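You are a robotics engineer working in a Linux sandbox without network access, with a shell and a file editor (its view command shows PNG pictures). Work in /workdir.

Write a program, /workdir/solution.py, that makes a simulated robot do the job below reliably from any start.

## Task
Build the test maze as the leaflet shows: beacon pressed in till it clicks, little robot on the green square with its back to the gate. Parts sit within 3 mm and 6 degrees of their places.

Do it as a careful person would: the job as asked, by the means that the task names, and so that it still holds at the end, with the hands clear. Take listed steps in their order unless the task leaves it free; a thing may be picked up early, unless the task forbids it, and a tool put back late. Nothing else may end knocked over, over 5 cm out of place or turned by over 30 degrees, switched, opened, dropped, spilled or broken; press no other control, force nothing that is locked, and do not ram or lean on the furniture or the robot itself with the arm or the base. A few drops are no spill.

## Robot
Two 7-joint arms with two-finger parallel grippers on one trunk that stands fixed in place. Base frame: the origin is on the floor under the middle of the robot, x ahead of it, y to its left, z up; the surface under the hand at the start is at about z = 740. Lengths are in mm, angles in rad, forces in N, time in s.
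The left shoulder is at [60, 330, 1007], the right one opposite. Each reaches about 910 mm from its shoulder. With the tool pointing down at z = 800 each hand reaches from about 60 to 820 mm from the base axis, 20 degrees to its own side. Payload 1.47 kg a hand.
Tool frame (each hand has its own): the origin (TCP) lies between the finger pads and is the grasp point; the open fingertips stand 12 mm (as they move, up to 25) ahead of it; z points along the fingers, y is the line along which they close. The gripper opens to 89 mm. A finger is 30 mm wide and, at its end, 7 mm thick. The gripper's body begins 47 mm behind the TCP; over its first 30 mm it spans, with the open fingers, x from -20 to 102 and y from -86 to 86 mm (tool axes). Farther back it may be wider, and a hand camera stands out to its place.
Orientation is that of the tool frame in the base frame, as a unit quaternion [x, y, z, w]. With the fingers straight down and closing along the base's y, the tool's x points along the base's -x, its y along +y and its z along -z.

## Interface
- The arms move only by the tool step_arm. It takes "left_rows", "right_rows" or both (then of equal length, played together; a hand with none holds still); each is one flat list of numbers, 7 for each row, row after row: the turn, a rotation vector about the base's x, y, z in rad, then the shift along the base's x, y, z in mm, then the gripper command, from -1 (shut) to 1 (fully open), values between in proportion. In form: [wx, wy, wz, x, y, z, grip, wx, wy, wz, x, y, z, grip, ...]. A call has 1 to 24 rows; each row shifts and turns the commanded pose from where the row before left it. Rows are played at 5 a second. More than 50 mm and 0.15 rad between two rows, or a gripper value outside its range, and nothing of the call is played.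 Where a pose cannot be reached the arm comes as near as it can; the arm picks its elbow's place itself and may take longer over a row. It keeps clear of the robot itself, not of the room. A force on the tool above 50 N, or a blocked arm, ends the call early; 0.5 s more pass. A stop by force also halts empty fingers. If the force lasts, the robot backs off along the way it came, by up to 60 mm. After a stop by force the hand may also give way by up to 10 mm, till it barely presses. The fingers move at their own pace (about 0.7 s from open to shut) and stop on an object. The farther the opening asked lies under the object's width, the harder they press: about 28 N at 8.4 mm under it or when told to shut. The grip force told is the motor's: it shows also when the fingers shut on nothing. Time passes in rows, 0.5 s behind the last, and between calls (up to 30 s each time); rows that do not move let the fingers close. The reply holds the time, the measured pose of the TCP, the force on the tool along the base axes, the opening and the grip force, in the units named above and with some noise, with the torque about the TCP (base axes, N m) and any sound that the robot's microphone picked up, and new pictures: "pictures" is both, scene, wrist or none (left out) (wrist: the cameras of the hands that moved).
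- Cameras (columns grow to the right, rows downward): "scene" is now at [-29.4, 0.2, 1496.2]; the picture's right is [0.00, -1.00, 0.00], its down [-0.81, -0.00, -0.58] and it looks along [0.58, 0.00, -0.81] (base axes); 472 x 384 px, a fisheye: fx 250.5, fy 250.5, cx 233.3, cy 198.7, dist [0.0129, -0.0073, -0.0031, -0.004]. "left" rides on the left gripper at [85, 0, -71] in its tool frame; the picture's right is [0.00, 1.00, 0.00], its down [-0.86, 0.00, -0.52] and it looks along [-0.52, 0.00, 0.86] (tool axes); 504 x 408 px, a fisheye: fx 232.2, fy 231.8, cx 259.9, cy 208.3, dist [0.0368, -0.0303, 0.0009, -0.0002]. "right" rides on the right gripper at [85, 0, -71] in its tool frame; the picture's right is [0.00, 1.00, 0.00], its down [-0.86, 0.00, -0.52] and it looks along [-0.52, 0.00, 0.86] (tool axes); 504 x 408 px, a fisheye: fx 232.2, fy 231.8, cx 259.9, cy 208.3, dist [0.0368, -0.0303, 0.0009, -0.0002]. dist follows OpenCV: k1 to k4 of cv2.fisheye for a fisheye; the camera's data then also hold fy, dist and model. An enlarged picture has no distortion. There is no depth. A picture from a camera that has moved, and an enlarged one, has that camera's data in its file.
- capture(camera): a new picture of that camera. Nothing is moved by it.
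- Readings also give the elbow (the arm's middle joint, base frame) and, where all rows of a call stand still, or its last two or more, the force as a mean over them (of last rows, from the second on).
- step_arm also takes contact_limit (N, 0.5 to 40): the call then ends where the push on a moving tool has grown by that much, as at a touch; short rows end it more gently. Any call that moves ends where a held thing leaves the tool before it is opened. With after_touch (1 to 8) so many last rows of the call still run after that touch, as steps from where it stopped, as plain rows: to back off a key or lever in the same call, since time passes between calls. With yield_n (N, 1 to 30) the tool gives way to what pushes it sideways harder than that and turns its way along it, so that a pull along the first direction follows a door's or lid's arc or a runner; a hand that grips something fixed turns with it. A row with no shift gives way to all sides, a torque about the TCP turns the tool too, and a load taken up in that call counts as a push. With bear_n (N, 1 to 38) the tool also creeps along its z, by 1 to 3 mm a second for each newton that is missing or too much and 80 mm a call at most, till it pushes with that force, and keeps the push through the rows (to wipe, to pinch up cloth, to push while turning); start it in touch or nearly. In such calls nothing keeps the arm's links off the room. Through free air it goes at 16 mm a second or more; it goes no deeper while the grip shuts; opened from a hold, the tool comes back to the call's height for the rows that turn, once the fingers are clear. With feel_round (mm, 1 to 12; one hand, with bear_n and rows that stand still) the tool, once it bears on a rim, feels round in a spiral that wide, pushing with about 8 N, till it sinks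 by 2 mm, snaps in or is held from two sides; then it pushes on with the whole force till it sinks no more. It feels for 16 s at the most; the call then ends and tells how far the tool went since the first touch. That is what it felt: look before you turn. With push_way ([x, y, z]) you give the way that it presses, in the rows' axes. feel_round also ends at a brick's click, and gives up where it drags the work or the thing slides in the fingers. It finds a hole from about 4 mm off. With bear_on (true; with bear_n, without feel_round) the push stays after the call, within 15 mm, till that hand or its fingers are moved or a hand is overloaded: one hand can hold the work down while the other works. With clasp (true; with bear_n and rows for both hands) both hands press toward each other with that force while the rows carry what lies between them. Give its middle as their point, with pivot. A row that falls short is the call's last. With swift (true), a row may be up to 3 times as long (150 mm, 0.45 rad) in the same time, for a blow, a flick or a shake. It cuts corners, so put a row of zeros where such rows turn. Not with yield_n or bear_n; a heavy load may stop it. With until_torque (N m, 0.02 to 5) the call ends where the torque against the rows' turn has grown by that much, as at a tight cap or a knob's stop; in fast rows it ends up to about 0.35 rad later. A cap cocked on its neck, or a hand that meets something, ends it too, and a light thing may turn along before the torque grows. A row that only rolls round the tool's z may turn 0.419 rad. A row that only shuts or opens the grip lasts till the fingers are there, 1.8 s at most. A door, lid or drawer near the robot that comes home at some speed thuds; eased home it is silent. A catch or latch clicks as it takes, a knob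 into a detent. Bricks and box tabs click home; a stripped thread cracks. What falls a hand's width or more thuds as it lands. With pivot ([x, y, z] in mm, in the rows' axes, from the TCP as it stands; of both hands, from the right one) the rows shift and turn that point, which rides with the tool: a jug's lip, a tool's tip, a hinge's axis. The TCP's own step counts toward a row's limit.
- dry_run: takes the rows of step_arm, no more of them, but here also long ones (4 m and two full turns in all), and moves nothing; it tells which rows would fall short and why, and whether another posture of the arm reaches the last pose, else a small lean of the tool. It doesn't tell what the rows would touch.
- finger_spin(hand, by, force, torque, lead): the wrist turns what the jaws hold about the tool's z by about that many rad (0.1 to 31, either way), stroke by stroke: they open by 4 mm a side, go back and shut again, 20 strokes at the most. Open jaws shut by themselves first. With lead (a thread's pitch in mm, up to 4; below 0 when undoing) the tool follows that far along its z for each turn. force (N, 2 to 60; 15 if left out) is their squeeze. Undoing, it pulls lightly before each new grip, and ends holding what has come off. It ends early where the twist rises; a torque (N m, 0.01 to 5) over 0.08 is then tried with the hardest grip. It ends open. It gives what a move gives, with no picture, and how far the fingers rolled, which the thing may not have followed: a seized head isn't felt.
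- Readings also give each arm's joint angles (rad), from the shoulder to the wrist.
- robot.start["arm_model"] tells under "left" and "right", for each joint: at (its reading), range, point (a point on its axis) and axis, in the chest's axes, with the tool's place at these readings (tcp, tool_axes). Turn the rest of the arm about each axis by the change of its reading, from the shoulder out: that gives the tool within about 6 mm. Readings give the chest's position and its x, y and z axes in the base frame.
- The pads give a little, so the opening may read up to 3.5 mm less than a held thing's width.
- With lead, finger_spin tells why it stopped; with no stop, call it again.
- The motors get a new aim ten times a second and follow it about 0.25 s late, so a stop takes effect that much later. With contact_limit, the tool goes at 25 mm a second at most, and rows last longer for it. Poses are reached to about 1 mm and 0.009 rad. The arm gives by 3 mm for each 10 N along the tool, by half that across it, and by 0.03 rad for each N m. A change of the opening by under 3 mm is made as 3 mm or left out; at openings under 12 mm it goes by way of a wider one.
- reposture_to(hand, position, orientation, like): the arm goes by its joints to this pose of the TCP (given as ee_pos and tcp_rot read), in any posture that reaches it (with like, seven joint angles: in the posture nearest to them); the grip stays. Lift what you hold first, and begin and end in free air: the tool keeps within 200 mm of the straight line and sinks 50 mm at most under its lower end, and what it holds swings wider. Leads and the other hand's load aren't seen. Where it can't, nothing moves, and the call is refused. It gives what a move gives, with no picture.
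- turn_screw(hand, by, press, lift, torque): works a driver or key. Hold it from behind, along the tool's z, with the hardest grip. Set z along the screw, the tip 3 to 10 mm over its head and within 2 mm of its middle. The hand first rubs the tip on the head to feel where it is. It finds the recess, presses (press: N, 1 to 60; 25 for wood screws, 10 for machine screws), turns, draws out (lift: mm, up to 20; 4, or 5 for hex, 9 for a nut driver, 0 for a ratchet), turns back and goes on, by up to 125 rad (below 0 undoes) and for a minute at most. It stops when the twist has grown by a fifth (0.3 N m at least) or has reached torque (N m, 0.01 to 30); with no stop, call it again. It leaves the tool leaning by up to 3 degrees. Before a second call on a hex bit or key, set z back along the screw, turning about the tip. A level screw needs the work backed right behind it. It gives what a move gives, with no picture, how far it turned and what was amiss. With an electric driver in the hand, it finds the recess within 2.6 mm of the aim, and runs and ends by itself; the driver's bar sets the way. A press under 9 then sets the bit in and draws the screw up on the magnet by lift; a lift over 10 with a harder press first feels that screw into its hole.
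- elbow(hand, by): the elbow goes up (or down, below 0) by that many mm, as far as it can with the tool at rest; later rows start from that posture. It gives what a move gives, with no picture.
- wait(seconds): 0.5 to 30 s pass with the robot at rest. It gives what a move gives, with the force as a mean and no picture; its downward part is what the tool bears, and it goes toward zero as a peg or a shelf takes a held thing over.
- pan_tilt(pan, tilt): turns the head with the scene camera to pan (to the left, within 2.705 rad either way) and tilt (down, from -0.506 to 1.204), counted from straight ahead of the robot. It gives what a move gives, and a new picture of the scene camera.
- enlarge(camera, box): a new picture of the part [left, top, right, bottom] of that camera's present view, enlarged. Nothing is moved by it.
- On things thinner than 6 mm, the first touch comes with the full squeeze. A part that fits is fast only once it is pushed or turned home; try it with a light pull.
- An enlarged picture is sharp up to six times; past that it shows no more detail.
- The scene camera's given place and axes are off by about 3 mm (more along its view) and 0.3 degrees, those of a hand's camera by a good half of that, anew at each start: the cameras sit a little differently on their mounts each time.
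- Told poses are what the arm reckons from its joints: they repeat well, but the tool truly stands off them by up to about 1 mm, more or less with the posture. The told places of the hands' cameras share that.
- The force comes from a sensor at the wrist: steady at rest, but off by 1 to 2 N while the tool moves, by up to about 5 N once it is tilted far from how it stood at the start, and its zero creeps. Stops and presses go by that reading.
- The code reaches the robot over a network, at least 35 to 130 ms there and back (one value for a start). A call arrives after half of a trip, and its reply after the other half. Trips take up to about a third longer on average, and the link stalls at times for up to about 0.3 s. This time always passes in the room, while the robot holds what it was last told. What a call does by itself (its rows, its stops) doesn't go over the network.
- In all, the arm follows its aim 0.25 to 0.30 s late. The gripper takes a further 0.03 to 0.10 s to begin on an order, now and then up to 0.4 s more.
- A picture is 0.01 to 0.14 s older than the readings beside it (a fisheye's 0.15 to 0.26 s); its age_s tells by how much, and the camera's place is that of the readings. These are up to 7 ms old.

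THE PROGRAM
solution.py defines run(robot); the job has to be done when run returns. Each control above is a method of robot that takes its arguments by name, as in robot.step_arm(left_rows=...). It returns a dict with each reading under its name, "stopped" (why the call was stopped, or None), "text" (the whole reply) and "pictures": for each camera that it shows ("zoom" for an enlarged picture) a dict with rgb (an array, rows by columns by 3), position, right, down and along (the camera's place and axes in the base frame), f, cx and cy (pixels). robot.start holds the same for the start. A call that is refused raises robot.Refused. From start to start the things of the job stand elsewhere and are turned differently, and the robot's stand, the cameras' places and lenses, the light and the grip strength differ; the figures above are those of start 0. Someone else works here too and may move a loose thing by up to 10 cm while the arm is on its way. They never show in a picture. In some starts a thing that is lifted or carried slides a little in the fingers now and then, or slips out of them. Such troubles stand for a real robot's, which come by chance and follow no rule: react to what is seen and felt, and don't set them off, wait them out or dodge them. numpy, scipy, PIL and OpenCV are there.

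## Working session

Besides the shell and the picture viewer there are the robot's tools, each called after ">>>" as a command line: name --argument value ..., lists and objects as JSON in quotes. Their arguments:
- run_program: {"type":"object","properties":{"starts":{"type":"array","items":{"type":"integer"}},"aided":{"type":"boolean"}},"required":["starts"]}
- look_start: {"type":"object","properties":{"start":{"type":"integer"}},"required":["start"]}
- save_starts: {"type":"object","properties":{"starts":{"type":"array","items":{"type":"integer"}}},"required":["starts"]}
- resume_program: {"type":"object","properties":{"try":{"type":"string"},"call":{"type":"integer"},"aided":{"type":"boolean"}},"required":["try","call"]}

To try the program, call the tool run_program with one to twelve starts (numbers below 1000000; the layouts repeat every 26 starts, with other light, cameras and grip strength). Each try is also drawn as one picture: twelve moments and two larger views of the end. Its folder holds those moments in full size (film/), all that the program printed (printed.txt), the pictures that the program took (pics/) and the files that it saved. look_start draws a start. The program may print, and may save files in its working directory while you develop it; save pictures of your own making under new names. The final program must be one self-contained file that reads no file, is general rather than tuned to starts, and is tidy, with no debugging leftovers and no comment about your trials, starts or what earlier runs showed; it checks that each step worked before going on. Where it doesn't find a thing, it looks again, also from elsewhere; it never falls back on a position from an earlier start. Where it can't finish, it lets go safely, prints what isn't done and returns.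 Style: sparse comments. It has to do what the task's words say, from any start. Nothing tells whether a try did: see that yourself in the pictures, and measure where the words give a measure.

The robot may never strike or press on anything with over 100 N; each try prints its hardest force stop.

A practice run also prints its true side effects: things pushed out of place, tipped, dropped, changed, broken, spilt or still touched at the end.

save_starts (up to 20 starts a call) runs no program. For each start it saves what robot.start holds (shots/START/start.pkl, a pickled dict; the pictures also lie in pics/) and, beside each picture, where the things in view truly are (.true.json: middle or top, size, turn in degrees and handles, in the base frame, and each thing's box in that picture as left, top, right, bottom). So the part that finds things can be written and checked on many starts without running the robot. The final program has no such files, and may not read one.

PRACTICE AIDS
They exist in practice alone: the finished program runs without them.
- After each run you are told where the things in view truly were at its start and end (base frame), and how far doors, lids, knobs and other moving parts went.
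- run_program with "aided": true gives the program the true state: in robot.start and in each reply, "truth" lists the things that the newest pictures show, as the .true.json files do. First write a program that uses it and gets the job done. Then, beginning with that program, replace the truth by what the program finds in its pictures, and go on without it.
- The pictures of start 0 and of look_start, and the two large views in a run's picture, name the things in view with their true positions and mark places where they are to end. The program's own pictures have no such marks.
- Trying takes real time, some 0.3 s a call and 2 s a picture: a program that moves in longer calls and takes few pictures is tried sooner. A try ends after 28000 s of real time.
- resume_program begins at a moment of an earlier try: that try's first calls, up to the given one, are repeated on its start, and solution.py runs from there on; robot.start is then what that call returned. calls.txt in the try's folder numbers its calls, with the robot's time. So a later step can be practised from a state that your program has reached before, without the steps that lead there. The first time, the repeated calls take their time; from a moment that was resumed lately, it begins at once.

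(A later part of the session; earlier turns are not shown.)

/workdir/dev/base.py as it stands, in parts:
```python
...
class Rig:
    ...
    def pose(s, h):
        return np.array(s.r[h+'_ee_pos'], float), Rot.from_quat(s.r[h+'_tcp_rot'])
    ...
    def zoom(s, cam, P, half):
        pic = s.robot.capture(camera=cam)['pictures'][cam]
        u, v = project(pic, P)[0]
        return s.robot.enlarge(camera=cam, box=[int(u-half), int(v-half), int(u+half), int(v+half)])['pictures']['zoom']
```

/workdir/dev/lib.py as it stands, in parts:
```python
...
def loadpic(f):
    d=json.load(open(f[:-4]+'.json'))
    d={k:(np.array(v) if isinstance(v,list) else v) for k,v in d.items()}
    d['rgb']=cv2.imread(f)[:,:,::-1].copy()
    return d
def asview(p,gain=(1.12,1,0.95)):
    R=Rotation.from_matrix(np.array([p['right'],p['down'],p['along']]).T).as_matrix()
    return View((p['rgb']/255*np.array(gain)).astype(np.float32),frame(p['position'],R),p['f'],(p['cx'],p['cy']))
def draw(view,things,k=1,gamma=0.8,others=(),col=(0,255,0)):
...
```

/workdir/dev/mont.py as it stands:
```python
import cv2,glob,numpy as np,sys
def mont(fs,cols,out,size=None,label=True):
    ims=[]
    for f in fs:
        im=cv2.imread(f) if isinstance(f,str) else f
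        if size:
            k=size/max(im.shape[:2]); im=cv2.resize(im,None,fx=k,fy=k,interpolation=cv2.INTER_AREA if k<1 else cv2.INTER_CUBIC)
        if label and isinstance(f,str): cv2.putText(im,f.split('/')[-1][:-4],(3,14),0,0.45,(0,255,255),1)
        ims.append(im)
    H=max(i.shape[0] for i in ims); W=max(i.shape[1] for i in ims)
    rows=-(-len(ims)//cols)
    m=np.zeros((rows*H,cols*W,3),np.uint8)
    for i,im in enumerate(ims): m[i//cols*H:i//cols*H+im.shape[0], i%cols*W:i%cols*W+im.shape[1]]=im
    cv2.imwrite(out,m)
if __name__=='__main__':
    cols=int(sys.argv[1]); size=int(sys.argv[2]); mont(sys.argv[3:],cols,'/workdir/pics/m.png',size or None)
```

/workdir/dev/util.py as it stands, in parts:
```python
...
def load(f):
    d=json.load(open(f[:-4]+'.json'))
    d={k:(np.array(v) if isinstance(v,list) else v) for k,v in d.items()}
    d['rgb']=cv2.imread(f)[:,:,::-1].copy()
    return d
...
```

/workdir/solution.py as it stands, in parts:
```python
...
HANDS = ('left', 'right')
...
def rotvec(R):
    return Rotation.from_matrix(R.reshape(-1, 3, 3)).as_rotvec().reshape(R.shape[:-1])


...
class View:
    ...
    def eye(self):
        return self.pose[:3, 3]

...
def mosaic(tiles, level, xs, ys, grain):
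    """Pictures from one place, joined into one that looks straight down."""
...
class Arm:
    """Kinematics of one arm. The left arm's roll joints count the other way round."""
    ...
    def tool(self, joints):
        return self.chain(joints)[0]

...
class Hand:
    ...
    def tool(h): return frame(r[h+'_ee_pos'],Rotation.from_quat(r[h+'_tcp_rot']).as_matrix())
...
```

View /workdir/start0/pics/000_scene.png

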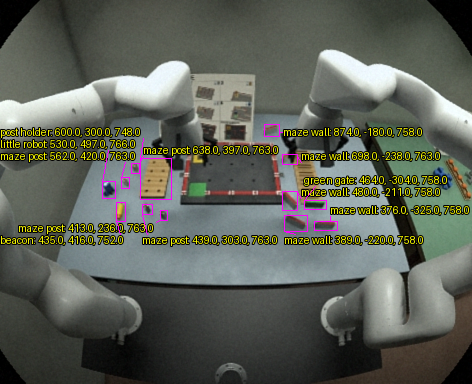

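```bash
cd /workdir && cat dev/util.py dev/base.py; ls runs/007_start2 runs/007_start2/pics | head -70; python3 -c "
import pickle
d=pickle.load(open('runs/007_start2/truth.pkl','rb'))
print(type(d)); 
for t in (d if isinstance(d,list) else d.values()): print(t)
" | head -40
```

```text
import json,cv2,numpy as np,glob,pickle
from scipy.spatial.transform import Rotation as Rot
def load(f):
    d=json.load(open(f[:-4]+'.json'))
    d={k:(np.array(v) if isinstance(v,list) else v) for k,v in d.items()}
    d['rgb']=cv2.imread(f)[:,:,::-1].copy()
    return d
def mosaic(pics,z0=750,s=1.0,xr=(950,270),yr=(640,-600)):
    from base import project
    X,Y=np.meshgrid(np.arange(xr[0],xr[1],-s),np.arange(yr[0],yr[1],-s),indexing='ij')
    P=np.c_[X.ravel(),Y.ravel(),np.full(X.size,z0)]
    out=np.zeros(X.shape+(3,),np.uint8); best=np.zeros(X.shape)
    for p in pics:
        uv=project(p,P).reshape(X.shape+(2,)).astype(np.float32); H,W=p['rgb'].shape[:2]
        d=np.minimum(np.minimum(uv[...,0],W-1-uv[...,0]),np.minimum(uv[...,1],H-1-uv[...,1]))
        im=cv2.remap(p['rgb'],uv[...,0],uv[...,1],cv2.INTER_LINEAR)
        m=d>best; out[m]=im[m]; best[m]=d[m]
    return out[:,:,::-1].copy()
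def rect(pic,o,ex,ey,lim,k,grid=5,gamma=0.7):
    from base import project
    a,b=np.meshgrid(np.arange(lim[0],lim[1],1/k),np.arange(lim[2],lim[3],1/k))
    P=np.array(o)+a.reshape(-1,1)*np.array(ex)+b.reshape(-1,1)*np.array(ey)
    uv=project(pic,P).reshape(a.shape+(2,)).astype(np.float32)
    im=cv2.remap(pic['rgb'][:,:,::-1].copy(),uv[...,0],uv[...,1],cv2.INTER_CUBIC)
    im=(255*(im/255.)**gamma).astype(np.uint8)
    if grid:
      for x in range(-200,201,grid):
        for z in range(-200,201,grid):
            cv2.circle(im,(int(round((x-lim[0])*k)),int(round((z-lim[2])*k))),1 if (x,z)!=(0,0) else 3,(0,255,0),-1)
    return im
import numpy as np, cv2
from scipy.spatial.transform import Rotation as Rot

DOWN = Rot.from_quat([0, 1, 0, 0])

def project(pic, P):
    P = np.atleast_2d(P).astype(float) - pic['position']
    x, y, z = P @ pic['right'], P @ pic['down'], P @ pic['along']
    if pic.get('model') == 'fisheye':
        r = np.hypot(x, y) + 1e-9
        t = np.arctan2(r, z); k = pic['dist']
        td = t*(1+k[0]*t**2+k[1]*t**4+k[2]*t**6+k[3]*t**8)
        return np.c_[pic['f']*td*x/r+pic['cx'], pic['fy']*td*y/r+pic['cy']]
    return np.c_[pic['f']*x/z+pic['cx'], pic['f']*y/z+pic['cy']]

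class Rig:
    def __init__(s, robot):
        s.robot = robot; s.r = robot.start
        s.grip = {'left':1,'right':1}
    def pose(s, h):
        return np.array(s.r[h+'_ee_pos'], float), Rot.from_quat(s.r[h+'_tcp_rot'])
    def move(s, h, p=None, R=None, grip=None, step=45, **kw):
        p0, R0 = s.pose(h)
        p = p0 if p is None else np.array(p, float); R = R0 if R is None else R
        if grip is not None: s.grip[h] = grip
        w = (R*R0.inv()).as_rotvec(); d = p-p0
        n = max(1, int(np.ceil(max(np.linalg.norm(d)/step, np.linalg.norm(w)/0.14))))
        row = list(w/n)+list(d/n)+[s.grip[h]]
        while n > 0:
            k = min(n, 24); n -= k
            s.r = s.robot.step_arm(**{h+'_rows': [float(v) for v in row]*k}, **kw)
            if s.r['stopped']: print('stopped', s.r['stopped']); break
        return s.r
    def zoom(s, cam, P, half):
        pic = s.robot.capture(camera=cam)['pictures'][cam]
        u, v = project(pic, P)[0]
        return s.robot.enlarge(camera=cam, box=[int(u-half), int(v-half), int(u+half), int(v+half)])['pictures']['zoom']
runs/007_start2:
calls.txt
film
film.png
pics
printed.txt
solution.py
truth.pkl

runs/007_start2/pics:
000_left.json
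000_left.png
000_right.json
000_right.png
000_scene.json
000_scene.png
002_scene.json
002_scene.png
003_zoom.json
003_zoom.png
004_zoom.json
004_zoom.png
005_zoom.json
005_zoom.png
006_zoom.json
006_zoom.png
007_zoom.json
007_zoom.png
008_zoom.json
008_zoom.png
009_zoom.json
009_zoom.png
010_zoom.json
010_zoom.png
011_zoom.json
011_zoom.png
013_left.json
013_left.png
014_zoom.json
014_zoom.png
015_zoom.json
015_zoom.png
016_zoom.json
016_zoom.png
017_zoom.json
017_zoom.png
018_zoom.json
018_zoom.png
019_zoom.json
019_zoom.png
020_right.json
020_right.png
021_zoom.json
021_zoom.png
022_zoom.json
022_zoom.png
023_zoom.json
023_zoom.png
024_zoom.json
024_zoom.png
025_zoom.json
025_zoom.png
026_zoom.json
026_zoom.png
<class 'list'>
[{'name': 'maze post', 'centre': [547.0, 422.0, 763.0], 'size': [16.0, 16.0, 46.0], 'yaw': 140.0, 'tilt': 0, 'foot_top_z': [740.0, 786.0]}, {'name': 'maze post', 'centre': [655.0, 450.0, 763.0], 'size': [16.0, 16.0, 46.0], 'yaw': -129.0, 'tilt': 0, 'foot_top_z': [740.0, 786.0]}, {'name': 'maze post', 'centre': [589.0, 395.0, 763.0], 'size': [16.0, 16.0, 46.0], 'yaw': 64.0, 'tilt': 0, 'foot_top_z': [740.0, 786.0]}, {'name': 'maze post', 'centre': [396.0, 38.0, 763.0], 'size': [16.0, 16.0, 46.0], 'yaw': -135.0, 'tilt': 0, 'foot_top_z': [740.0, 786.0]}, {'name': 'maze post', 'centre': [608.0, 214.0, 763.0], 'size': [16.0, 16.0, 46.0], 'yaw': -92.0, 'tilt': 0, 'foot_top_z': [740.0, 786.0]}, {'name': 'maze post', 'centre': [502.0, 425.0, 763.0], 'size': [16.0, 16.0, 46.0], 'yaw': 134.0, 'tilt': 0, 'foot_top_z': [740.0, 786.0]}, {'name': 'maze wall', 'centre': [439.0, -296.0, 745.0], 'size': [74.0, 10.0, 36.0], 'yaw': -62.0, 'tilt': 90, 'foot_top_z': [740.0, 750.0]}, {'name': 'maze wall', 'centre': [536.0, -439.0, 758.0], 'size': [74.0, 10.0, 36.0], 'yaw':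 -132.0, 'tilt': 0, 'foot_top_z': [740.0, 776.0]}, {'name': 'maze wall', 'centre': [868.0, -225.0, 758.0], 'size': [74.0, 10.0, 36.0], 'yaw': 136.0, 'tilt': 0, 'foot_top_z': [740.0, 776.0]}, {'name': 'maze wall', 'centre': [368.0, -129.0, 758.0], 'size': [74.0, 10.0, 36.0], 'yaw': 113.0, 'tilt': 0, 'foot_top_z': [740.0, 776.0]}, {'name': 'maze wall', 'centre': [488.0, -227.0, 758.0], 'size': [74.0, 10.0, 36.0], 'yaw': 1.0, 'tilt': 0, 'foot_top_z': [740.0, 776.0]}, {'name': 'maze wall', 'centre': [632.0, -384.0, 758.0], 'size': [74.0, 10.0, 36.0], 'yaw': 170.0, 'tilt': 0, 'foot_top_z': [740.0, 776.0]}, {'name': 'green gate', 'centre': [711.0, -221.0, 758.0], 'size': [74.0, 10.0, 36.0], 'yaw': -8.0, 'tilt': 0, 'foot_top_z': [740.0, 776.0]}, {'name': 'little robot', 'centre': [338.0, 115.0, 766.0], 'size': [45.0, 51.0, 52.0], 'yaw': 171.0, 'tilt': 0, 'foot_top_z': [740.0, 792.0]}, {'name': 'beacon', 'centre': [762.0, 351.0, 752.0], 'size': [24.0, 24.0, 72.0], 'yaw': 24.0, 'tilt': 90, 'foot_top_z': [740.0, 764.0]}]
[{'name': 'maze post', 'centre': [547.0, 422.0, 763.0], 'size': [16.0, 16.0, 46.0], 'yaw': 140.0, 'tilt': 0, 'foot_top_z': [740.0, 786.0]}, {'name': 'maze post', 'centre': [655.0, 450.0, 763.0], 'size': [16.0, 16.0, 46.0], 'yaw': -129.0, 'tilt': 0, 'foot_top_z': [740.0, 786.0]}, {'name': 'maze post', 'centre': [589.0, 395.0, 763.0], 'size': [16.0, 16.0, 46.0], 'yaw': 64.0, 'tilt': 0, 'foot_top_z': [740.0, 786.0]}, {'name': 'maze post', 'centre': [396.0, 38.0, 763.0], 'size': [16.0, 16.0, 46.0], 'yaw': -135.0, 'tilt': 0, 'foot_top_z': [740.0, 786.0]}, {'name': 'maze post', 'centre': [608.0, 214.0, 763.0], 'size': [16.0, 16.0, 46.0], 'yaw': -92.0, 'tilt': 0, 'foot_top_z': [740.0, 786.0]}, {'name': 'maze post', 'centre': [502.0, 425.0, 763.0], 'size': [16.0, 16.0, 46.0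], 'yaw': 134.0, 'tilt': 0, 'foot_top_z': [740.0, 786.0]}, {'name': 'maze wall', 'centre': [439.0, -296.0, 745.0], 'size': [74.0, 10.0, 36.0], 'yaw': -62.0, 'tilt': 90, 'foot_top_z': [740.0, 750.0]}, {'name': 'maze wall', 'centre': [536.0, -439.0, 758.0], 'size': [74.0, 10.0, 36.0], 'yaw': -132.0, 'tilt': 0, 'foot_top_z': [740.0, 776.0]}, {'name': 'maze wall', 'centre': [868.0, -225.0, 758.0], 'size': [74.0, 10.0, 36.0], 'yaw': 136.0, 'tilt': 0, 'foot_top_z': [740.0, 776.0]}, {'name': 'maze wall', 'centre': [368.0, -129.0, 758.0], 'size': [74.0, 10.0, 36.0], 'yaw': 113.0, 'tilt': 0, 'foot_top_z': [740.0, 776.0]}, {'name': 'maze wall', 'centre': [488.0, -227.0, 758.0], 'size': [74.0, 10.0, 36.0], 'yaw': 1.0, 'tilt': 0, 'foot_top_z': [740.0, 776.0]}, {'name': 'maze wall', 'centre': [632.0, -384.0, 758.0], 'size': [74.0, 10.0, 36.0], 'yaw': 170.0, 'tilt': 0, 'foot_top_z': [740.0, 776.0]}, {'name': 'green gate', 'centre': [711.0, -221.0, 758.0], 'size': [74.0, 10.0, 36.0], 'yaw': -8.0, 'tilt': 0, 'foot_top_z': [740.0, 776.0]}, {'name': 'little robot', 'centre': [338.0, 115.0, 766.0], 'size': [45.0, 51.0, 52.0], 'yaw': 171.0, 'tilt': 0, 'foot_top_z': [740.0, 792.0]}, {'name': 'beacon', 'centre': [762.0, 351.0, 752.0], 'size': [24.0, 24.0, 72.0], 'yaw': 24.0, 'tilt': 90, 'foot_top_z': [740.0, 764.0]}]
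[{'name': 'maze post', 'centre': [547.0, 422.0, 763.0], 'size': [16.0, 16.0, 46.0], 'yaw': 140.0, 'tilt': 0, 'foot_top_z': [740.0, 786.0]}, {'name': 'maze post', 'centre': [655.0, 450.0, 763.0], 'size': [16.0, 16.0, 46.0], 'yaw': -129.0, 'tilt': 0, 'foot_top_z': [740.0, 786.0]}, {'name': 'maze post', 'centre': [589.0, 395.0, 763.0], 'size': [16.0, 16.0, 46.0], 'yaw': 64.0, 'tilt': 0, 'foot_top_z': [740.0, 786.0]}, {'name': 'maze post', 'centre': [396.0, 38.0, 763.0], 'size': [16.0, 16.0, 46.0], 'yaw': -135.0, 'tilt': 0, 'foot_top_z': [740.0, 786.0]}, {'name': 'maze post', 'centre': [608.0, 214.0, 763.0], 'size': [16.0, 16.0, 46.0], 'yaw': -92.0, 'tilt': 0, 'foot_top_z': [740.0, 786.0]}, {'name': 'maze post', 'centre': [502.0, 425.0, 763.0], 'size': [16.0, 16.0, 46.0], 'yaw': 134.0, 'tilt': 0, 'foot_top_z': [740.0, 786.0]}, {'name': 'maze wall', 'centre': [439.0, -296.0, 745.0], 'size': [74.0, 10.0, 36.0], 'yaw': -62.0, 'tilt': 90, 'foot_top_z': [740.0, 750.0]}, {'name': 'maze wall', 'centre': [536.0, -439.0, 758.0], 'size': [74.0, 10.0, 36.0], 'yaw': -132.0, 'tilt': 0, 'foot_top_z': [740.0, 776.0]}, {'name': 'maze wall', 'centre': [868.0, -225.0, 758.0], 'size': [74.0, 10.0, 36.0], 'yaw': 136.0, 'tilt': 0, 'foot_top_z': [740.0, 776.0]}, {'name': 'maze wall', 'centre': [368.0, -129.0, 758.0], 'size': [74.0, 10.0, 36.0], 'yaw': 113.0, 'tilt': 0, 'foot_top_z': [740.0, 776.0]}, {'name': 'maze wall', 'centre': [488.0, -227.0, 758.0], 'size': [74.0, 10.0, 36.0], 'yaw': 1.0, 'tilt': 0, 'foot_top_z': [740.0, 776.0]}, {'name': 'maze wall', 'centre': [632.0, -384.0, 758.0], 'size': [74.0, 10.0, 36.0], 'yaw': 170.0, 'tilt': 0, 'foot_top_z': [740.0, 776.0]}, {'name': 'green gate', 'centre': [711.0, -221.0, 758.0], 'size': [74.0, 10.0, 36.0], 'yaw': -8.0, 'tilt': 0, 'foot_top_z': [740.0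, 776.0]}, {'name': 'little robot', 'centre': [338.0, 115.0, 766.0], 'size': [45.0, 51.0, 52.0], 'yaw': 171.0, 'tilt': 0, 'foot_top_z': [740.0, 792.0]}, {'name': 'beacon', 'centre': [762.0, 351.0, 752.0], 'size': [24.0, 24.0, 72.0], 'yaw': 24.0, 'tilt': 90, 'foot_top_z': [740.0, 764.0]}]
[{'name': 'maze post', 'centre': [547.0, 422.0, 763.0], 'size': [16.0, 16.0, 46.0], 'yaw': 140.0, 'tilt': 0, 'foot_top_z': [740.0, 786.0]}, {'name': 'maze post', 'centre': [655.0, 450.0, 763.0], 'size': [16.0, 16.0, 46.0], 'yaw': -129.0, 'tilt': 0, 'foot_top_z': [740.0, 786.0]}, {'name': 'maze post', 'centre': [589.0, 395.0, 763.0], 'size': [16.0, 16.0, 46.0], 'yaw': 64.0, 'tilt': 0, 'foot_top_z': [740.0, 786.0]}, {'name': 'maze post', 'centre': [396.0, 38.0, 763.0], 'size': [16.0, 16.0, 46.0], 'yaw': -135.0, 'tilt': 0, 'foot_top_z': [740.0, 786.0]}, {'name': 'maze post', 'centre': [608.0, 214.0, 763.0], 'size': [16.0, 16.0, 46.0], 'yaw': -92.0, 'tilt': 0, 'foot_top_z': [740.0, 786.0]}, {'name': 'maze post', 'centre': [502.0, 425.0, 763.0], 'size': [16.0, 16.0, 46.0], 'yaw': 134.0, 'tilt': 0, 'foot_top_z': [740.0, 786.0]}, {'name': 'maze wall', 'centre': [439.0, -296.0, 745.0], 'size': [74.0, 10.0, 36.0], 'yaw': -62.0, 'tilt': 90, 'foot_top_z': [740.0, 750.0]}, {'name': 'maze wall', 'centre': [536.0, -439.0, 758.0], 'size': [74.0, 10.0, 36.0], 'yaw': -132.0, 'tilt': 0, 'foot_top_z': [740.0, 776.0]}, {'name': 'maze wall', 'centre': [868.0, -225.0, 758.0], 'size': [74.0, 10.0, 36.0], 'yaw': 136.0, 'tilt': 0, 'foot_top_z': [740.0, 776.0]}, {'name': 'maze wall', 'centre': [368.0, -129.0, 758.0], 'size': [74.0, 10.0, 36.0], 'yaw': 113.0, 'tilt': 0, 'foot_top_z': [740.0, 776.0]}, {'name': 'maze wall', 'centre': [488.0, -227.0, 758.0], 'size': [74.0, 10.0, 36.0], 'yaw': 1.0, 'tilt': 0, 'foot_top_z':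 [740.0, 776.0]}, {'name': 'maze wall', 'centre': [632.0, -384.0, 758.0], 'size': [74.0, 10.0, 36.0], 'yaw': 170.0, 'tilt': 0, 'foot_top_z': [740.0, 776.0]}, {'name': 'green gate', 'centre': [711.0, -221.0, 758.0], 'size': [74.0, 10.0, 36.0], 'yaw': -8.0, 'tilt': 0, 'foot_top_z': [740.0, 776.0]}, {'name': 'little robot', 'centre': [338.0, 115.0, 766.0], 'size': [45.0, 51.0, 52.0], 'yaw': 171.0, 'tilt': 0, 'foot_top_z': [740.0, 792.0]}, {'name': 'beacon', 'centre': [762.0, 351.0, 752.0], 'size': [24.0, 24.0, 72.0], 'yaw': 24.0, 'tilt': 90, 'foot_top_z': [740.0, 764.0]}]
[{'name': 'maze post', 'centre': [547.0, 422.0, 763.0], 'size': [16.0, 16.0, 46.0], 'yaw': 140.0, 'tilt': 0, 'foot_top_z': [740.0, 786.0]}, {'name': 'maze post', 'centre': [655.0, 450.0, 763.0], 'size': [16.0, 16.0, 46.0], 'yaw': -129.0, 'tilt': 0, 'foot_top_z': [740.0, 786.0]}, {'name': 'maze post', 'centre': [589.0, 395.0, 763.0], 'size': [16.0, 16.0, 46.0], 'yaw': 64.0, 'tilt': 0, 'foot_top_z': [740.0, 786.0]}, {'name': 'maze post', 'centre': [396.0, 38.0, 763.0], 'size': [16.0, 16.0, 46.0], 'yaw': -135.0, 'tilt': 0, 'foot_top_z': [740.0, 786.0]}, {'name': 'maze post', 'centre': [608.0, 214.0, 763.0], 'size': [16.0, 16.0, 46.0], 'yaw': -92.0, 'tilt': 0, 'foot_top_z': [740.0, 786.0]}, {'name': 'maze post', 'centre': [502.0, 425.0, 763.0], 'size': [16.0, 16.0, 46.0], 'yaw': 134.0, 'tilt': 0, 'foot_top_z': [740.0, 786.0]}, {'name': 'maze wall', 'centre': [439.0, -296.0, 745.0], 'size': [74.0, 10.0, 36.0], 'yaw': -62.0, 'tilt': 90, 'foot_top_z': [740.0, 750.0]}, {'name': 'maze wall', 'centre': [536.0, -439.0, 758.0], 'size': [74.0, 10.0, 36.0], 'yaw': -132.0, 'tilt': 0, 'foot_top_z': [740.0, 776.0]}, {'name': 'maze wall', 'centre': [868.0, -225.0, 758.0], 'size': [74.0, 10.0, 36.0], 'yaw': 136.0, 'tilt': 0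, 'foot_top_z': [740.0, 776.0]}, {'name': 'maze wall', 'centre': [368.0, -129.0, 758.0], 'size': [74.0, 10.0, 36.0], 'yaw': 113.0, 'tilt': 0, 'foot_top_z': [740.0, 776.0]}, {'name': 'maze wall', 'centre': [488.0, -227.0, 758.0], 'size': [74.0, 10.0, 36.0], 'yaw': 1.0, 'tilt': 0, 'foot_top_z': [740.0, 776.0]}, {'name': 'maze wall', 'centre': [632.0, -384.0, 758.0], 'size': [74.0, 10.0, 36.0], 'yaw': 170.0, 'tilt': 0, 'foot_top_z': [740.0, 776.0]}, {'name': 'green gate', 'centre': [711.0, -221.0, 758.0], 'size': [74.0, 10.0, 36.0], 'yaw': -8.0, 'tilt': 0, 'foot_top_z': [740.0, 776.0]}, {'name': 'little robot', 'centre': [338.0, 115.0, 766.0], 'size': [45.0, 51.0, 52.0], 'yaw': 171.0, 'tilt': 0, 'foot_top_z': [740.0, 792.0]}, {'name': 'beacon', 'centre': [762.0, 351.0, 752.0], 'size': [24.0, 24.0, 72.0], 'yaw': 24.0, 'tilt': 90, 'foot_top_z': [740.0, 764.0]}]
[{'name': 'maze post', 'centre': [547.0, 422.0, 763.0], 'size': [16.0, 16.0, 46.0], 'yaw': 140.0, 'tilt': 0, 'foot_top_z': [740.0, 786.0]}, {'name': 'maze post', 'centre': [655.0, 450.0, 763.0], 'size': [16.0, 16.0, 46.0], 'yaw': -129.0, 'tilt': 0, 'foot_top_z': [740.0, 786.0]}, {'name': 'maze post', 'centre': [589.0, 395.0, 763.0], 'size': [16.0, 16.0, 46.0], 'yaw': 64.0, 'tilt': 0, 'foot_top_z': [740.0, 786.0]}, {'name': 'maze post', 'centre': [396.0, 38.0, 763.0], 'size': [16.0, 16.0, 46.0], 'yaw': -135.0, 'tilt': 0, 'foot_top_z': [740.0, 786.0]}, {'name': 'maze post', 'centre': [608.0, 214.0, 763.0], 'size': [16.0, 16.0, 46.0], 'yaw': -92.0, 'tilt': 0, 'foot_top_z': [740.0, 786.0]}, {'name': 'maze post', 'centre': [502.0, 425.0, 763.0], 'size': [16.0, 16.0, 46.0], 'yaw': 134.0, 'tilt': 0, 'foot_top_z': [740.0, 786.0]}, {'name': 'maze wall', 'centre': [439.0, -296.0, 745.0], 'size': [74.0, 10.0, 36.0], 'yaw': -62.0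, 'tilt': 90, 'foot_top_z': [740.0, 750.0]}, {'name': 'maze wall', 'centre': [536.0, -439.0, 758.0], 'size': [74.0, 10.0, 36.0], 'yaw': -132.0, 'tilt': 0, 'foot_top_z': [740.0, 776.0]}, {'name': 'maze wall', 'centre': [868.0, -225.0, 758.0], 'size': [74.0, 10.0, 36.0], 'yaw': 136.0, 'tilt': 0, 'foot_top_z': [740.0, 776.0]}, {'name': 'maze wall', 'centre': [368.0, -129.0, 758.0], 'size': [74.0, 10.0, 36.0], 'yaw': 113.0, 'tilt': 0, 'foot_top_z': [740.0, 776.0]}, {'name': 'maze wall', 'centre': [488.0, -227.0, 758.0], 'size': [74.0, 10.0, 36.0], 'yaw': 1.0, 'tilt': 0, 'foot_top_z': [740.0, 776.0]}, {'name': 'maze wall', 'centre': [632.0, -384.0, 758.0], 'size': [74.0, 10.0, 36.0], 'yaw': 170.0, 'tilt': 0, 'foot_top_z': [740.0, 776.0]}, {'name': 'green gate', 'centre': [711.0, -221.0, 758.0], 'size': [74.0, 10.0, 36.0], 'yaw': -8.0, 'tilt': 0, 'foot_top_z': [740.0, 776.0]}, {'name': 'little robot', 'centre': [338.0, 115.0, 766.0], 'size': [45.0, 51.0, 52.0], 'yaw': 171.0, 'tilt': 0, 'foot_top_z': [740.0, 792.0]}, {'name': 'beacon', 'centre': [762.0, 351.0, 752.0], 'size': [24.0, 24.0, 72.0], 'yaw': 24.0, 'tilt': 90, 'foot_top_z': [740.0, 764.0]}]
< truncated lines 139-151 >
...63.0], 'size': [16.0, 16.0, 46.0], 'yaw': 140.0, 'tilt': 0, 'foot_top_z': [740.0, 786.0]}, {'name': 'maze post', 'centre': [655.0, 450.0, 763.0], 'size': [16.0, 16.0, 46.0], 'yaw': -129.0, 'tilt': 0, 'foot_top_z': [740.0, 786.0]}, {'name': 'maze post', 'centre': [589.0, 395.0, 763.0], 'size': [16.0, 16.0, 46.0], 'yaw': 64.0, 'tilt': 0, 'foot_top_z': [740.0, 786.0]}, {'name': 'maze post', 'centre': [396.0, 38.0, 763.0], 'size': [16.0, 16.0, 46.0], 'yaw': -135.0, 'tilt': 0, 'foot_top_z': [740.0, 786.0]}, {'name': 'maze post', 'centre': [608.0, 214.0, 763.0], 'size': [16.0, 16.0, 46.0], 'yaw': -92.0, 'tilt':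 0, 'foot_top_z': [740.0, 786.0]}, {'name': 'maze post', 'centre': [502.0, 425.0, 763.0], 'size': [16.0, 16.0, 46.0], 'yaw': 134.0, 'tilt': 0, 'foot_top_z': [740.0, 786.0]}, {'name': 'maze wall', 'centre': [439.0, -296.0, 745.0], 'size': [74.0, 10.0, 36.0], 'yaw': -62.0, 'tilt': 90, 'foot_top_z': [740.0, 750.0]}, {'name': 'maze wall', 'centre': [536.0, -439.0, 758.0], 'size': [74.0, 10.0, 36.0], 'yaw': -132.0, 'tilt': 0, 'foot_top_z': [740.0, 776.0]}, {'name': 'maze wall', 'centre': [868.0, -225.0, 758.0], 'size': [74.0, 10.0, 36.0], 'yaw': 136.0, 'tilt': 0, 'foot_top_z': [740.0, 776.0]}, {'name': 'maze wall', 'centre': [368.0, -129.0, 758.0], 'size': [74.0, 10.0, 36.0], 'yaw': 113.0, 'tilt': 0, 'foot_top_z': [740.0, 776.0]}, {'name': 'maze wall', 'centre': [488.0, -227.0, 758.0], 'size': [74.0, 10.0, 36.0], 'yaw': 1.0, 'tilt': 0, 'foot_top_z': [740.0, 776.0]}, {'name': 'maze wall', 'centre': [632.0, -384.0, 758.0], 'size': [74.0, 10.0, 36.0], 'yaw': 170.0, 'tilt': 0, 'foot_top_z': [740.0, 776.0]}, {'name': 'green gate', 'centre': [711.0, -221.0, 758.0], 'size': [74.0, 10.0, 36.0], 'yaw': -8.0, 'tilt': 0, 'foot_top_z': [740.0, 776.0]}, {'name': 'little robot', 'centre': [338.0, 115.0, 766.0], 'size': [45.0, 51.0, 52.0], 'yaw': 171.0, 'tilt': 0, 'foot_top_z': [740.0, 792.0]}, {'name': 'beacon', 'centre': [762.0, 351.0, 752.0], 'size': [24.0, 24.0, 72.0], 'yaw': 24.0, 'tilt': 90, 'foot_top_z': [740.0, 764.0]}, {'name': 'post holder', 'centre': [600.0, 300.0, 748.0], 'size': [100.0, 200.0, 16.0], 'yaw': -90.0, 'tilt': 0, 'foot_top_z': [740.0, 756.0]}]
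[{'name': 'maze post', 'centre': [547.0, 422.0, 763.0], 'size': [16.0, 16.0, 46.0], 'yaw': 140.0, 'tilt': 0, 'foot_top_z': [740.0, 786.0]}, {'name': 'maze post', 'centre': [655.0, 450.0, 763.0], 'size': [16.0, 16.0, 46.0], 'yaw': -129.0, 'tilt': 0, 'foot_top_z': [740.0, 786.0]}, {'name': 'maze post', 'centre': [589.0, 395.0, 763.0], 'size': [16.0, 16.0, 46.0], 'yaw': 64.0, 'tilt': 0, 'foot_top_z': [740.0, 786.0]}, {'name': 'maze post', 'centre': [396.0, 38.0, 763.0], 'size': [16.0, 16.0, 46.0], 'yaw': -135.0, 'tilt': 0, 'foot_top_z': [740.0, 786.0]}, {'name': 'maze post', 'centre': [608.0, 214.0, 763.0], 'size': [16.0, 16.0, 46.0], 'yaw': -92.0, 'tilt': 0, 'foot_top_z': [740.0, 786.0]}, {'name': 'maze post', 'centre': [502.0, 425.0, 763.0], 'size': [16.0, 16.0, 46.0], 'yaw': 134.0, 'tilt': 0, 'foot_top_z': [740.0, 786.0]}, {'name': 'maze wall', 'centre': [439.0, -296.0, 745.0], 'size': [74.0, 10.0, 36.0], 'yaw': -62.0, 'tilt': 90, 'foot_top_z': [740.0, 750.0]}, {'name': 'maze wall', 'centre': [536.0, -439.0, 758.0], 'size': [74.0, 10.0, 36.0], 'yaw': -132.0, 'tilt': 0, 'foot_top_z': [740.0, 776.0]}, {'name': 'maze wall', 'centre': [868.0, -225.0, 758.0], 'size': [74.0, 10.0, 36.0], 'yaw': 136.0, 'tilt': 0, 'foot_top_z': [740.0, 776.0]}, {'name': 'maze wall', 'centre': [368.0, -129.0, 758.0], 'size': [74.0, 10.0, 36.0], 'yaw': 113.0, 'tilt': 0, 'foot_top_z': [740.0, 776.0]}, {'name': 'maze wall', 'centre': [488.0, -227.0, 758.0], 'size': [74.0, 10.0, 36.0], 'yaw': 1.0, 'tilt': 0, 'foot_top_z': [740.0, 776.0]}, {'name': 'maze wall', 'centre': [632.0, -384.0, 758.0], 'size': [74.0, 10.0, 36.0], 'yaw': 170.0, 'tilt': 0, 'foot_top_z': [740.0, 776.0]}, {'name': 'green gate', 'centre': [711.0, -221.0, 758.0], 'size': [74.0, 10.0, 36.0], 'yaw': -8.0, 'tilt': 0, 'foot_top_z': [740.0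, 776.0]}, {'name': 'little robot', 'centre': [338.0, 115.0, 766.0], 'size': [45.0, 51.0, 52.0], 'yaw': 171.0, 'tilt': 0, 'foot_top_z': [740.0, 792.0]}, {'name': 'beacon', 'centre': [762.0, 351.0, 752.0], 'size': [24.0, 24.0, 72.0], 'yaw': 24.0, 'tilt': 90, 'foot_top_z': [740.0, 764.0]}, {'name': 'post holder', 'centre': [600.0, 300.0, 748.0], 'size': [100.0, 200.0, 16.0], 'yaw': -90.0, 'tilt': 0, 'foot_top_z': [740.0, 756.0]}]
[{'name': 'maze post', 'centre': [547.0, 422.0, 763.0], 'size': [16.0, 16.0, 46.0], 'yaw': 140.0, 'tilt': 0, 'foot_top_z': [740.0, 786.0]}, {'name': 'maze post', 'centre': [655.0, 450.0, 763.0], 'size': [16.0, 16.0, 46.0], 'yaw': -129.0, 'tilt': 0, 'foot_top_z': [740.0, 786.0]}, {'name': 'maze post', 'centre': [589.0, 395.0, 763.0], 'size': [16.0, 16.0, 46.0], 'yaw': 64.0, 'tilt': 0, 'foot_top_z': [740.0, 786.0]}, {'name': 'maze post', 'centre': [396.0, 38.0, 763.0], 'size': [16.0, 16.0, 46.0], 'yaw': -135.0, 'tilt': 0, 'foot_top_z': [740.0, 786.0]}, {'name': 'maze post', 'centre': [608.0, 214.0, 763.0], 'size': [16.0, 16.0, 46.0], 'yaw': -92.0, 'tilt': 0, 'foot_top_z': [740.0, 786.0]}, {'name': 'maze post', 'centre': [502.0, 425.0, 763.0], 'size': [16.0, 16.0, 46.0], 'yaw': 134.0, 'tilt': 0, 'foot_top_z': [740.0, 786.0]}, {'name': 'maze wall', 'centre': [439.0, -296.0, 745.0], 'size': [74.0, 10.0, 36.0], 'yaw': -62.0, 'tilt': 90, 'foot_top_z': [740.0, 750.0]}, {'name': 'maze wall', 'centre': [536.0, -439.0, 758.0], 'size': [74.0, 10.0, 36.0], 'yaw': -132.0, 'tilt': 0, 'foot_top_z': [740.0, 776.0]}, {'name': 'maze wall', 'centre': [868.0, -225.0, 758.0], 'size': [74.0, 10.0, 36.0], 'yaw': 136.0, 'tilt': 0, 'foot_top_z': [740.0, 776.0]}, {'name': 'maze wall', 'centre': [368.0, -129.0, 758.0], 'size': [74.0, 10.0, 36.0], 'yaw': 113.0, 'tilt': 0, 'foot_top_z':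 [740.0, 776.0]}, {'name': 'maze wall', 'centre': [488.0, -227.0, 758.0], 'size': [74.0, 10.0, 36.0], 'yaw': 1.0, 'tilt': 0, 'foot_top_z': [740.0, 776.0]}, {'name': 'maze wall', 'centre': [632.0, -384.0, 758.0], 'size': [74.0, 10.0, 36.0], 'yaw': 170.0, 'tilt': 0, 'foot_top_z': [740.0, 776.0]}, {'name': 'green gate', 'centre': [711.0, -221.0, 758.0], 'size': [74.0, 10.0, 36.0], 'yaw': -8.0, 'tilt': 0, 'foot_top_z': [740.0, 776.0]}, {'name': 'little robot', 'centre': [338.0, 115.0, 766.0], 'size': [45.0, 51.0, 52.0], 'yaw': 171.0, 'tilt': 0, 'foot_top_z': [740.0, 792.0]}, {'name': 'beacon', 'centre': [762.0, 351.0, 752.0], 'size': [24.0, 24.0, 72.0], 'yaw': 24.0, 'tilt': 90, 'foot_top_z': [740.0, 764.0]}, {'name': 'post holder', 'centre': [600.0, 300.0, 748.0], 'size': [100.0, 200.0, 16.0], 'yaw': -90.0, 'tilt': 0, 'foot_top_z': [740.0, 756.0]}]
[{'name': 'maze post', 'centre': [547.0, 422.0, 763.0], 'size': [16.0, 16.0, 46.0], 'yaw': 140.0, 'tilt': 0, 'foot_top_z': [740.0, 786.0]}, {'name': 'maze post', 'centre': [655.0, 450.0, 763.0], 'size': [16.0, 16.0, 46.0], 'yaw': -129.0, 'tilt': 0, 'foot_top_z': [740.0, 786.0]}, {'name': 'maze post', 'centre': [589.0, 395.0, 763.0], 'size': [16.0, 16.0, 46.0], 'yaw': 64.0, 'tilt': 0, 'foot_top_z': [740.0, 786.0]}, {'name': 'maze post', 'centre': [396.0, 38.0, 763.0], 'size': [16.0, 16.0, 46.0], 'yaw': -135.0, 'tilt': 0, 'foot_top_z': [740.0, 786.0]}, {'name': 'maze post', 'centre': [608.0, 214.0, 763.0], 'size': [16.0, 16.0, 46.0], 'yaw': -92.0, 'tilt': 0, 'foot_top_z': [740.0, 786.0]}, {'name': 'maze post', 'centre': [502.0, 425.0, 763.0], 'size': [16.0, 16.0, 46.0], 'yaw': 134.0, 'tilt': 0, 'foot_top_z': [740.0, 786.0]}, {'name': 'maze wall', 'centre': [439.0, -296.0, 745.0], 'size': [74.0, 10.0, 36.0], 'yaw': -62.0, 'tilt': 90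, 'foot_top_z': [740.0, 750.0]}, {'name': 'maze wall', 'centre': [536.0, -439.0, 758.0], 'size': [74.0, 10.0, 36.0], 'yaw': -132.0, 'tilt': 0, 'foot_top_z': [740.0, 776.0]}, {'name': 'maze wall', 'centre': [868.0, -225.0, 758.0], 'size': [74.0, 10.0, 36.0], 'yaw': 136.0, 'tilt': 0, 'foot_top_z': [740.0, 776.0]}, {'name': 'maze wall', 'centre': [368.0, -129.0, 758.0], 'size': [74.0, 10.0, 36.0], 'yaw': 113.0, 'tilt': 0, 'foot_top_z': [740.0, 776.0]}, {'name': 'maze wall', 'centre': [488.0, -227.0, 758.0], 'size': [74.0, 10.0, 36.0], 'yaw': 1.0, 'tilt': 0, 'foot_top_z': [740.0, 776.0]}, {'name': 'maze wall', 'centre': [632.0, -384.0, 758.0], 'size': [74.0, 10.0, 36.0], 'yaw': 170.0, 'tilt': 0, 'foot_top_z': [740.0, 776.0]}, {'name': 'green gate', 'centre': [711.0, -221.0, 758.0], 'size': [74.0, 10.0, 36.0], 'yaw': -8.0, 'tilt': 0, 'foot_top_z': [740.0, 776.0]}, {'name': 'little robot', 'centre': [338.0, 115.0, 766.0], 'size': [45.0, 51.0, 52.0], 'yaw': 171.0, 'tilt': 0, 'foot_top_z': [740.0, 792.0]}, {'name': 'beacon', 'centre': [762.0, 351.0, 752.0], 'size': [24.0, 24.0, 72.0], 'yaw': 24.0, 'tilt': 90, 'foot_top_z': [740.0, 764.0]}, {'name': 'post holder', 'centre': [600.0, 300.0, 748.0], 'size': [100.0, 200.0, 16.0], 'yaw': -90.0, 'tilt': 0, 'foot_top_z': [740.0, 756.0]}]
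[{'name': 'maze post', 'centre': [547.0, 422.0, 763.0], 'size': [16.0, 16.0, 46.0], 'yaw': 140.0, 'tilt': 0, 'foot_top_z': [740.0, 786.0]}, {'name': 'maze post', 'centre': [655.0, 450.0, 763.0], 'size': [16.0, 16.0, 46.0], 'yaw': -129.0, 'tilt': 0, 'foot_top_z': [740.0, 786.0]}, {'name': 'maze post', 'centre': [589.0, 395.0, 763.0], 'size': [16.0, 16.0, 46.0], 'yaw': 64.0, 'tilt': 0, 'foot_top_z': [740.0, 786.0]}, {'name': 'maze post', 'centre': [396.0, 38.0, 763.0], 'size': [16.0, 16.0, 46.0], 'yaw': -135.0, 'tilt': 0, 'foot_top_z': [740.0, 786.0]}, {'name': 'maze post', 'centre': [608.0, 214.0, 763.0], 'size': [16.0, 16.0, 46.0], 'yaw': -92.0, 'tilt': 0, 'foot_top_z': [740.0, 786.0]}, {'name': 'maze post', 'centre': [502.0, 425.0, 763.0], 'size': [16.0, 16.0, 46.0], 'yaw': 134.0, 'tilt': 0, 'foot_top_z': [740.0, 786.0]}, {'name': 'maze wall', 'centre': [439.0, -296.0, 745.0], 'size': [74.0, 10.0, 36.0], 'yaw': -62.0, 'tilt': 90, 'foot_top_z': [740.0, 750.0]}, {'name': 'maze wall', 'centre': [536.0, -439.0, 758.0], 'size': [74.0, 10.0, 36.0], 'yaw': -132.0, 'tilt': 0, 'foot_top_z': [740.0, 776.0]}, {'name': 'maze wall', 'centre': [868.0, -225.0, 758.0], 'size': [74.0, 10.0, 36.0], 'yaw': 136.0, 'tilt': 0, 'foot_top_z': [740.0, 776.0]}, {'name': 'maze wall', 'centre': [368.0, -129.0, 758.0], 'size': [74.0, 10.0, 36.0], 'yaw': 113.0, 'tilt': 0, 'foot_top_z': [740.0, 776.0]}, {'name': 'maze wall', 'centre': [488.0, -227.0, 758.0], 'size': [74.0, 10.0, 36.0], 'yaw': 1.0, 'tilt': 0, 'foot_top_z': [740.0, 776.0]}, {'name': 'maze wall', 'centre': [632.0, -384.0, 758.0], 'size': [74.0, 10.0, 36.0], 'yaw': 170.0, 'tilt': 0, 'foot_top_z': [740.0, 776.0]}, {'name': 'green gate', 'centre': [711.0, -221.0, 758.0], 'size': [74.0, 10.0, 36.0], 'yaw': -8.0, 'tilt': 0, 'foot_top_z': [740.0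, 776.0]}, {'name': 'little robot', 'centre': [338.0, 115.0, 766.0], 'size': [45.0, 51.0, 52.0], 'yaw': 171.0, 'tilt': 0, 'foot_top_z': [740.0, 792.0]}, {'name': 'beacon', 'centre': [762.0, 351.0, 752.0], 'size': [24.0, 24.0, 72.0], 'yaw': 24.0, 'tilt': 90, 'foot_top_z': [740.0, 764.0]}, {'name': 'post holder', 'centre': [600.0, 300.0, 748.0], 'size': [100.0, 200.0, 16.0], 'yaw': -90.0, 'tilt': 0, 'foot_top_z': [740.0, 756.0]}]
[{'name': 'maze post', 'centre': [547.0, 422.0, 763.0], 'size': [16.0, 16.0, 46.0], 'yaw': 140.0, 'tilt': 0, 'foot_top_z': [740.0, 786.0]}, {'name': 'maze post', 'centre': [655.0, 450.0, 763.0], 'size': [16.0, 16.0, 46.0], 'yaw': -129.0, 'tilt': 0, 'foot_top_z': [740.0, 786.0]}, {'name': 'maze post', 'centre': [589.0, 395.0, 763.0], 'size': [16.0, 16.0, 46.0], 'yaw': 64.0, 'tilt': 0, 'foot_top_z': [740.0, 786.0]}, {'name': 'maze post', 'centre': [396.0, 38.0, 763.0], 'size': [16.0, 16.0, 46.0], 'yaw': -135.0, 'tilt': 0, 'foot_top_z': [740.0, 786.0]}, {'name': 'maze post', 'centre': [608.0, 214.0, 763.0], 'size': [16.0, 16.0, 46.0], 'yaw': -92.0, 'tilt': 0, 'foot_top_z': [740.0, 786.0]}, {'name': 'maze post', 'centre': [502.0, 425.0, 763.0], 'size': [16.0, 16.0, 46.0], 'yaw': 134.0, 'tilt': 0, 'foot_top_z': [740.0, 786.0]}, {'name': 'maze wall', 'centre': [439.0, -296.0, 745.0], 'size': [74.0, 10.0, 36.0], 'yaw': -62.0, 'tilt': 90, 'foot_top_z': [740.0, 750.0]}, {'name': 'maze wall', 'centre': [536.0, -439.0, 758.0], 'size': [74.0, 10.0, 36.0], 'yaw': -132.0, 'tilt': 0, 'foot_top_z': [740.0, 776.0]}, {'name': 'maze wall', 'centre': [868.0, -225.0, 758.0], 'size': [74.0, 10.0, 36.0], 'yaw': 136.0, 'tilt': 0, 'foot_top_z': [740.0, 776.0]}, {'name': 'maze wall', 'centre': [368.0, -129.0, 758.0], 'size': [74.0, 10.0, 36.0], 'yaw': 113.0, 'tilt': 0, 'foot_top_z':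 [740.0, 776.0]}, {'name': 'maze wall', 'centre': [488.0, -227.0, 758.0], 'size': [74.0, 10.0, 36.0], 'yaw': 1.0, 'tilt': 0, 'foot_top_z': [740.0, 776.0]}, {'name': 'maze wall', 'centre': [632.0, -384.0, 758.0], 'size': [74.0, 10.0, 36.0], 'yaw': 170.0, 'tilt': 0, 'foot_top_z': [740.0, 776.0]}, {'name': 'green gate', 'centre': [711.0, -221.0, 758.0], 'size': [74.0, 10.0, 36.0], 'yaw': -8.0, 'tilt': 0, 'foot_top_z': [740.0, 776.0]}, {'name': 'little robot', 'centre': [338.0, 115.0, 766.0], 'size': [45.0, 51.0, 52.0], 'yaw': 171.0, 'tilt': 0, 'foot_top_z': [740.0, 792.0]}, {'name': 'beacon', 'centre': [762.0, 351.0, 752.0], 'size': [24.0, 24.0, 72.0], 'yaw': 24.0, 'tilt': 90, 'foot_top_z': [740.0, 764.0]}, {'name': 'post holder', 'centre': [600.0, 300.0, 748.0], 'size': [100.0, 200.0, 16.0], 'yaw': -90.0, 'tilt': 0, 'foot_top_z': [740.0, 756.0]}]
```

```bash
cd /workdir && tail -n 32 runs/007_start2/solution.py | cut -c1-220; cat > /tmp/a.py <<'E'
exec(open('/workdir/dev/lib.py').read())
for s in (0,1,2):
    st=pickle.load(open(f'/workdir/shots/{s}/start.pkl','rb'))
    for h in HANDS:
        a=Arm(h,st); T=a.tool(np.array(st[h+'_joint angles']))
        print(T[:3,3]-st[h+'_ee_pos'], np.degrees(rotvec(T[:3,:3]@Rotation.from_quat(st[h+'_tcp_rot']).as_matrix().T)))
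print([k for k in st]); print(st['pictures']['left'].keys())
fs=sorted(glob.glob('/workdir/runs/007_start6/pics/*zoom.png'))
vs=[asview(loadpic(f)) for f in fs]
for v in vs: print(v.eye.round(),round(v.focal),v.centre.round(),v.pose[:3,2].round(2))
m=mosaic(vs[:8],750,(270,960),(-620,640),0.9)
cv2.imwrite('/workdir/pics/a.png',draw(m,[]))
E
python3 /tmp/a.py
```

```text
        while n > 0:
            k = min(n, 24); n -= k
            s.r = s.robot.step_arm(**{h+'_rows': [float(v) for v in row]*k}, **kw)
            if s.r['stopped']: print('stopped', s.r['stopped']); break
        return s.r
    def zoom(s, cam, P, half):
        pic = s.robot.capture(camera=cam)['pictures'][cam]
        u, v = project(pic, P)[0]
        return s.robot.enlarge(camera=cam, box=[int(u-half), int(v-half), int(u+half), int(v+half)])['pictures']['zoom']
def run(robot):
    import pickle
    g = Rig(robot)
    truth=[]
    def both(a,b):
        d={'left':np.array(a)-g.r['left_ee_pos'],'right':np.array(b)-g.r['right_ee_pos']}
        n=int(np.ceil(max(np.linalg.norm(v) for v in d.values())/45))
        g.r=robot.step_arm(**{h+'_rows':([0,0,0]+list(v/n)+[1])*n for h,v in d.items()})
    def z(cam,box):
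        r=robot.enlarge(camera=cam,box=box); truth.append(r.get('truth'))
    both([230,480,1150],[230,-480,1150])
    r=robot.pan_tilt(pan=0,tilt=0.80); truth.append(r.get('truth'))
    for v in (160,235):
        for u in (78,156,234,312):
            z('scene',[u-5,v-5,u+87,v+87])
    z('scene',[150,108,270,200])
    both([560,280,1100],[600,-280,1100])
    for h in ('left','right'):
        r=robot.capture(camera=h); truth.append(r.get('truth'))
        for v in (0,125):
            for u in (70,190,310):
                z(h,[u,v,u+135,v+135])
    pickle.dump(truth,open('truth.pkl','wb'))
[0.14 0.35 0.15] [ 0.01 -0.04 -0.  ]
[0.04 0.27 0.13] [ 0.07 -0.03  0.07]
[ 0.66  0.71 -0.02] [-0.01  0.05  0.12]
[0.27 0.13 0.09] [ 0.02 -0.06  0.05]
[ 0.14  0.68 -0.57] [-0.02  0.01  0.08]
[-0.09  0.18  0.33] [-0.04  0.01 -0.06]
['stopped', 'text', 'clock', 'left_ee_pos', 'left_tcp_rot', 'left_wrist_force', 'left_ft_torque', 'left_width', 'left_grasp_force', 'left_joint angles', 'left_elbow', 'right_ee_pos', 'right_tcp_rot', 'right_wrist_force', 'right_ft_torque', 'right_width', 'right_grasp_force', 'right_joint angles', 'right_elbow', 'chest position', 'chest axes', 'head pan, tilt', 'pictures', 'arm_model']
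dict_keys(['position', 'right', 'down', 'along', 'f', 'cx', 'cy', 'fy', 'dist', 'model', 'age_s', 'rgb'])
[ -21.    0. 1508.] 999 [751. 225.] [ 0.7   0.   -0.72]
[ -21.    0. 1508.] 1225 [423. 224.] [ 0.7   0.   -0.72]
[ -21.    0. 1508.] 1219 [ 21. 224.] [ 0.7   0.   -0.72]
[ -21.    0. 1508.] 975 [-295.  225.] [ 0.7   0.   -0.72]
[ -21.    0. 1508.] 870 [716. -96.] [ 0.7   0.   -0.72]
[ -21.    0. 1508.] 1095 [ 416. -138.] [ 0.7   0.   -0.72]
[ -21.    0. 1508.] 1087 [  30. -137.] [ 0.7   0.   -0.72]
[ -21.    0. 1508.] 845 [-257.  -90.] [ 0.7   0.   -0.72]
[ -21.    0. 1508.] 916 [331. 413.] [ 0.7   0.   -0.72]
[ 476.  280. 1170.] 266 [570. 570.] [ 0.52 -0.   -0.86]
[ 476.  280. 1170.] 520 [260. 673.] [ 0.52 -0.   -0.86]
[ 476.  280. 1170.] 263 [-59. 563.] [ 0.52 -0.   -0.86]
[ 476.  280. 1170.] 576 [642. 309.] [ 0.52 -0.   -0.86]
[ 476.  280. 1170.] 810 [261. 314.] [ 0.52 -0.   -0.86]
[ 476.  280. 1170.] 592 [-130.  309.] [ 0.52 -0.   -0.86]
[ 516. -280. 1171.] 266 [570. 570.] [ 0.52 -0.   -0.86]
[ 516. -280. 1171.] 520 [260. 673.] [ 0.52 -0.   -0.86]
[ 516. -280. 1171.] 263 [-59. 563.] [ 0.52 -0.   -0.86]
[ 516. -280. 1171.] 576 [642. 309.] [ 0.52 -0.   -0.86]
[ 516. -280. 1171.] 810 [261. 314.] [ 0.52 -0.   -0.86]
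[ 516. -280. 1171.] 592 [-130.  309.] [ 0.52 -0.   -0.86]
```

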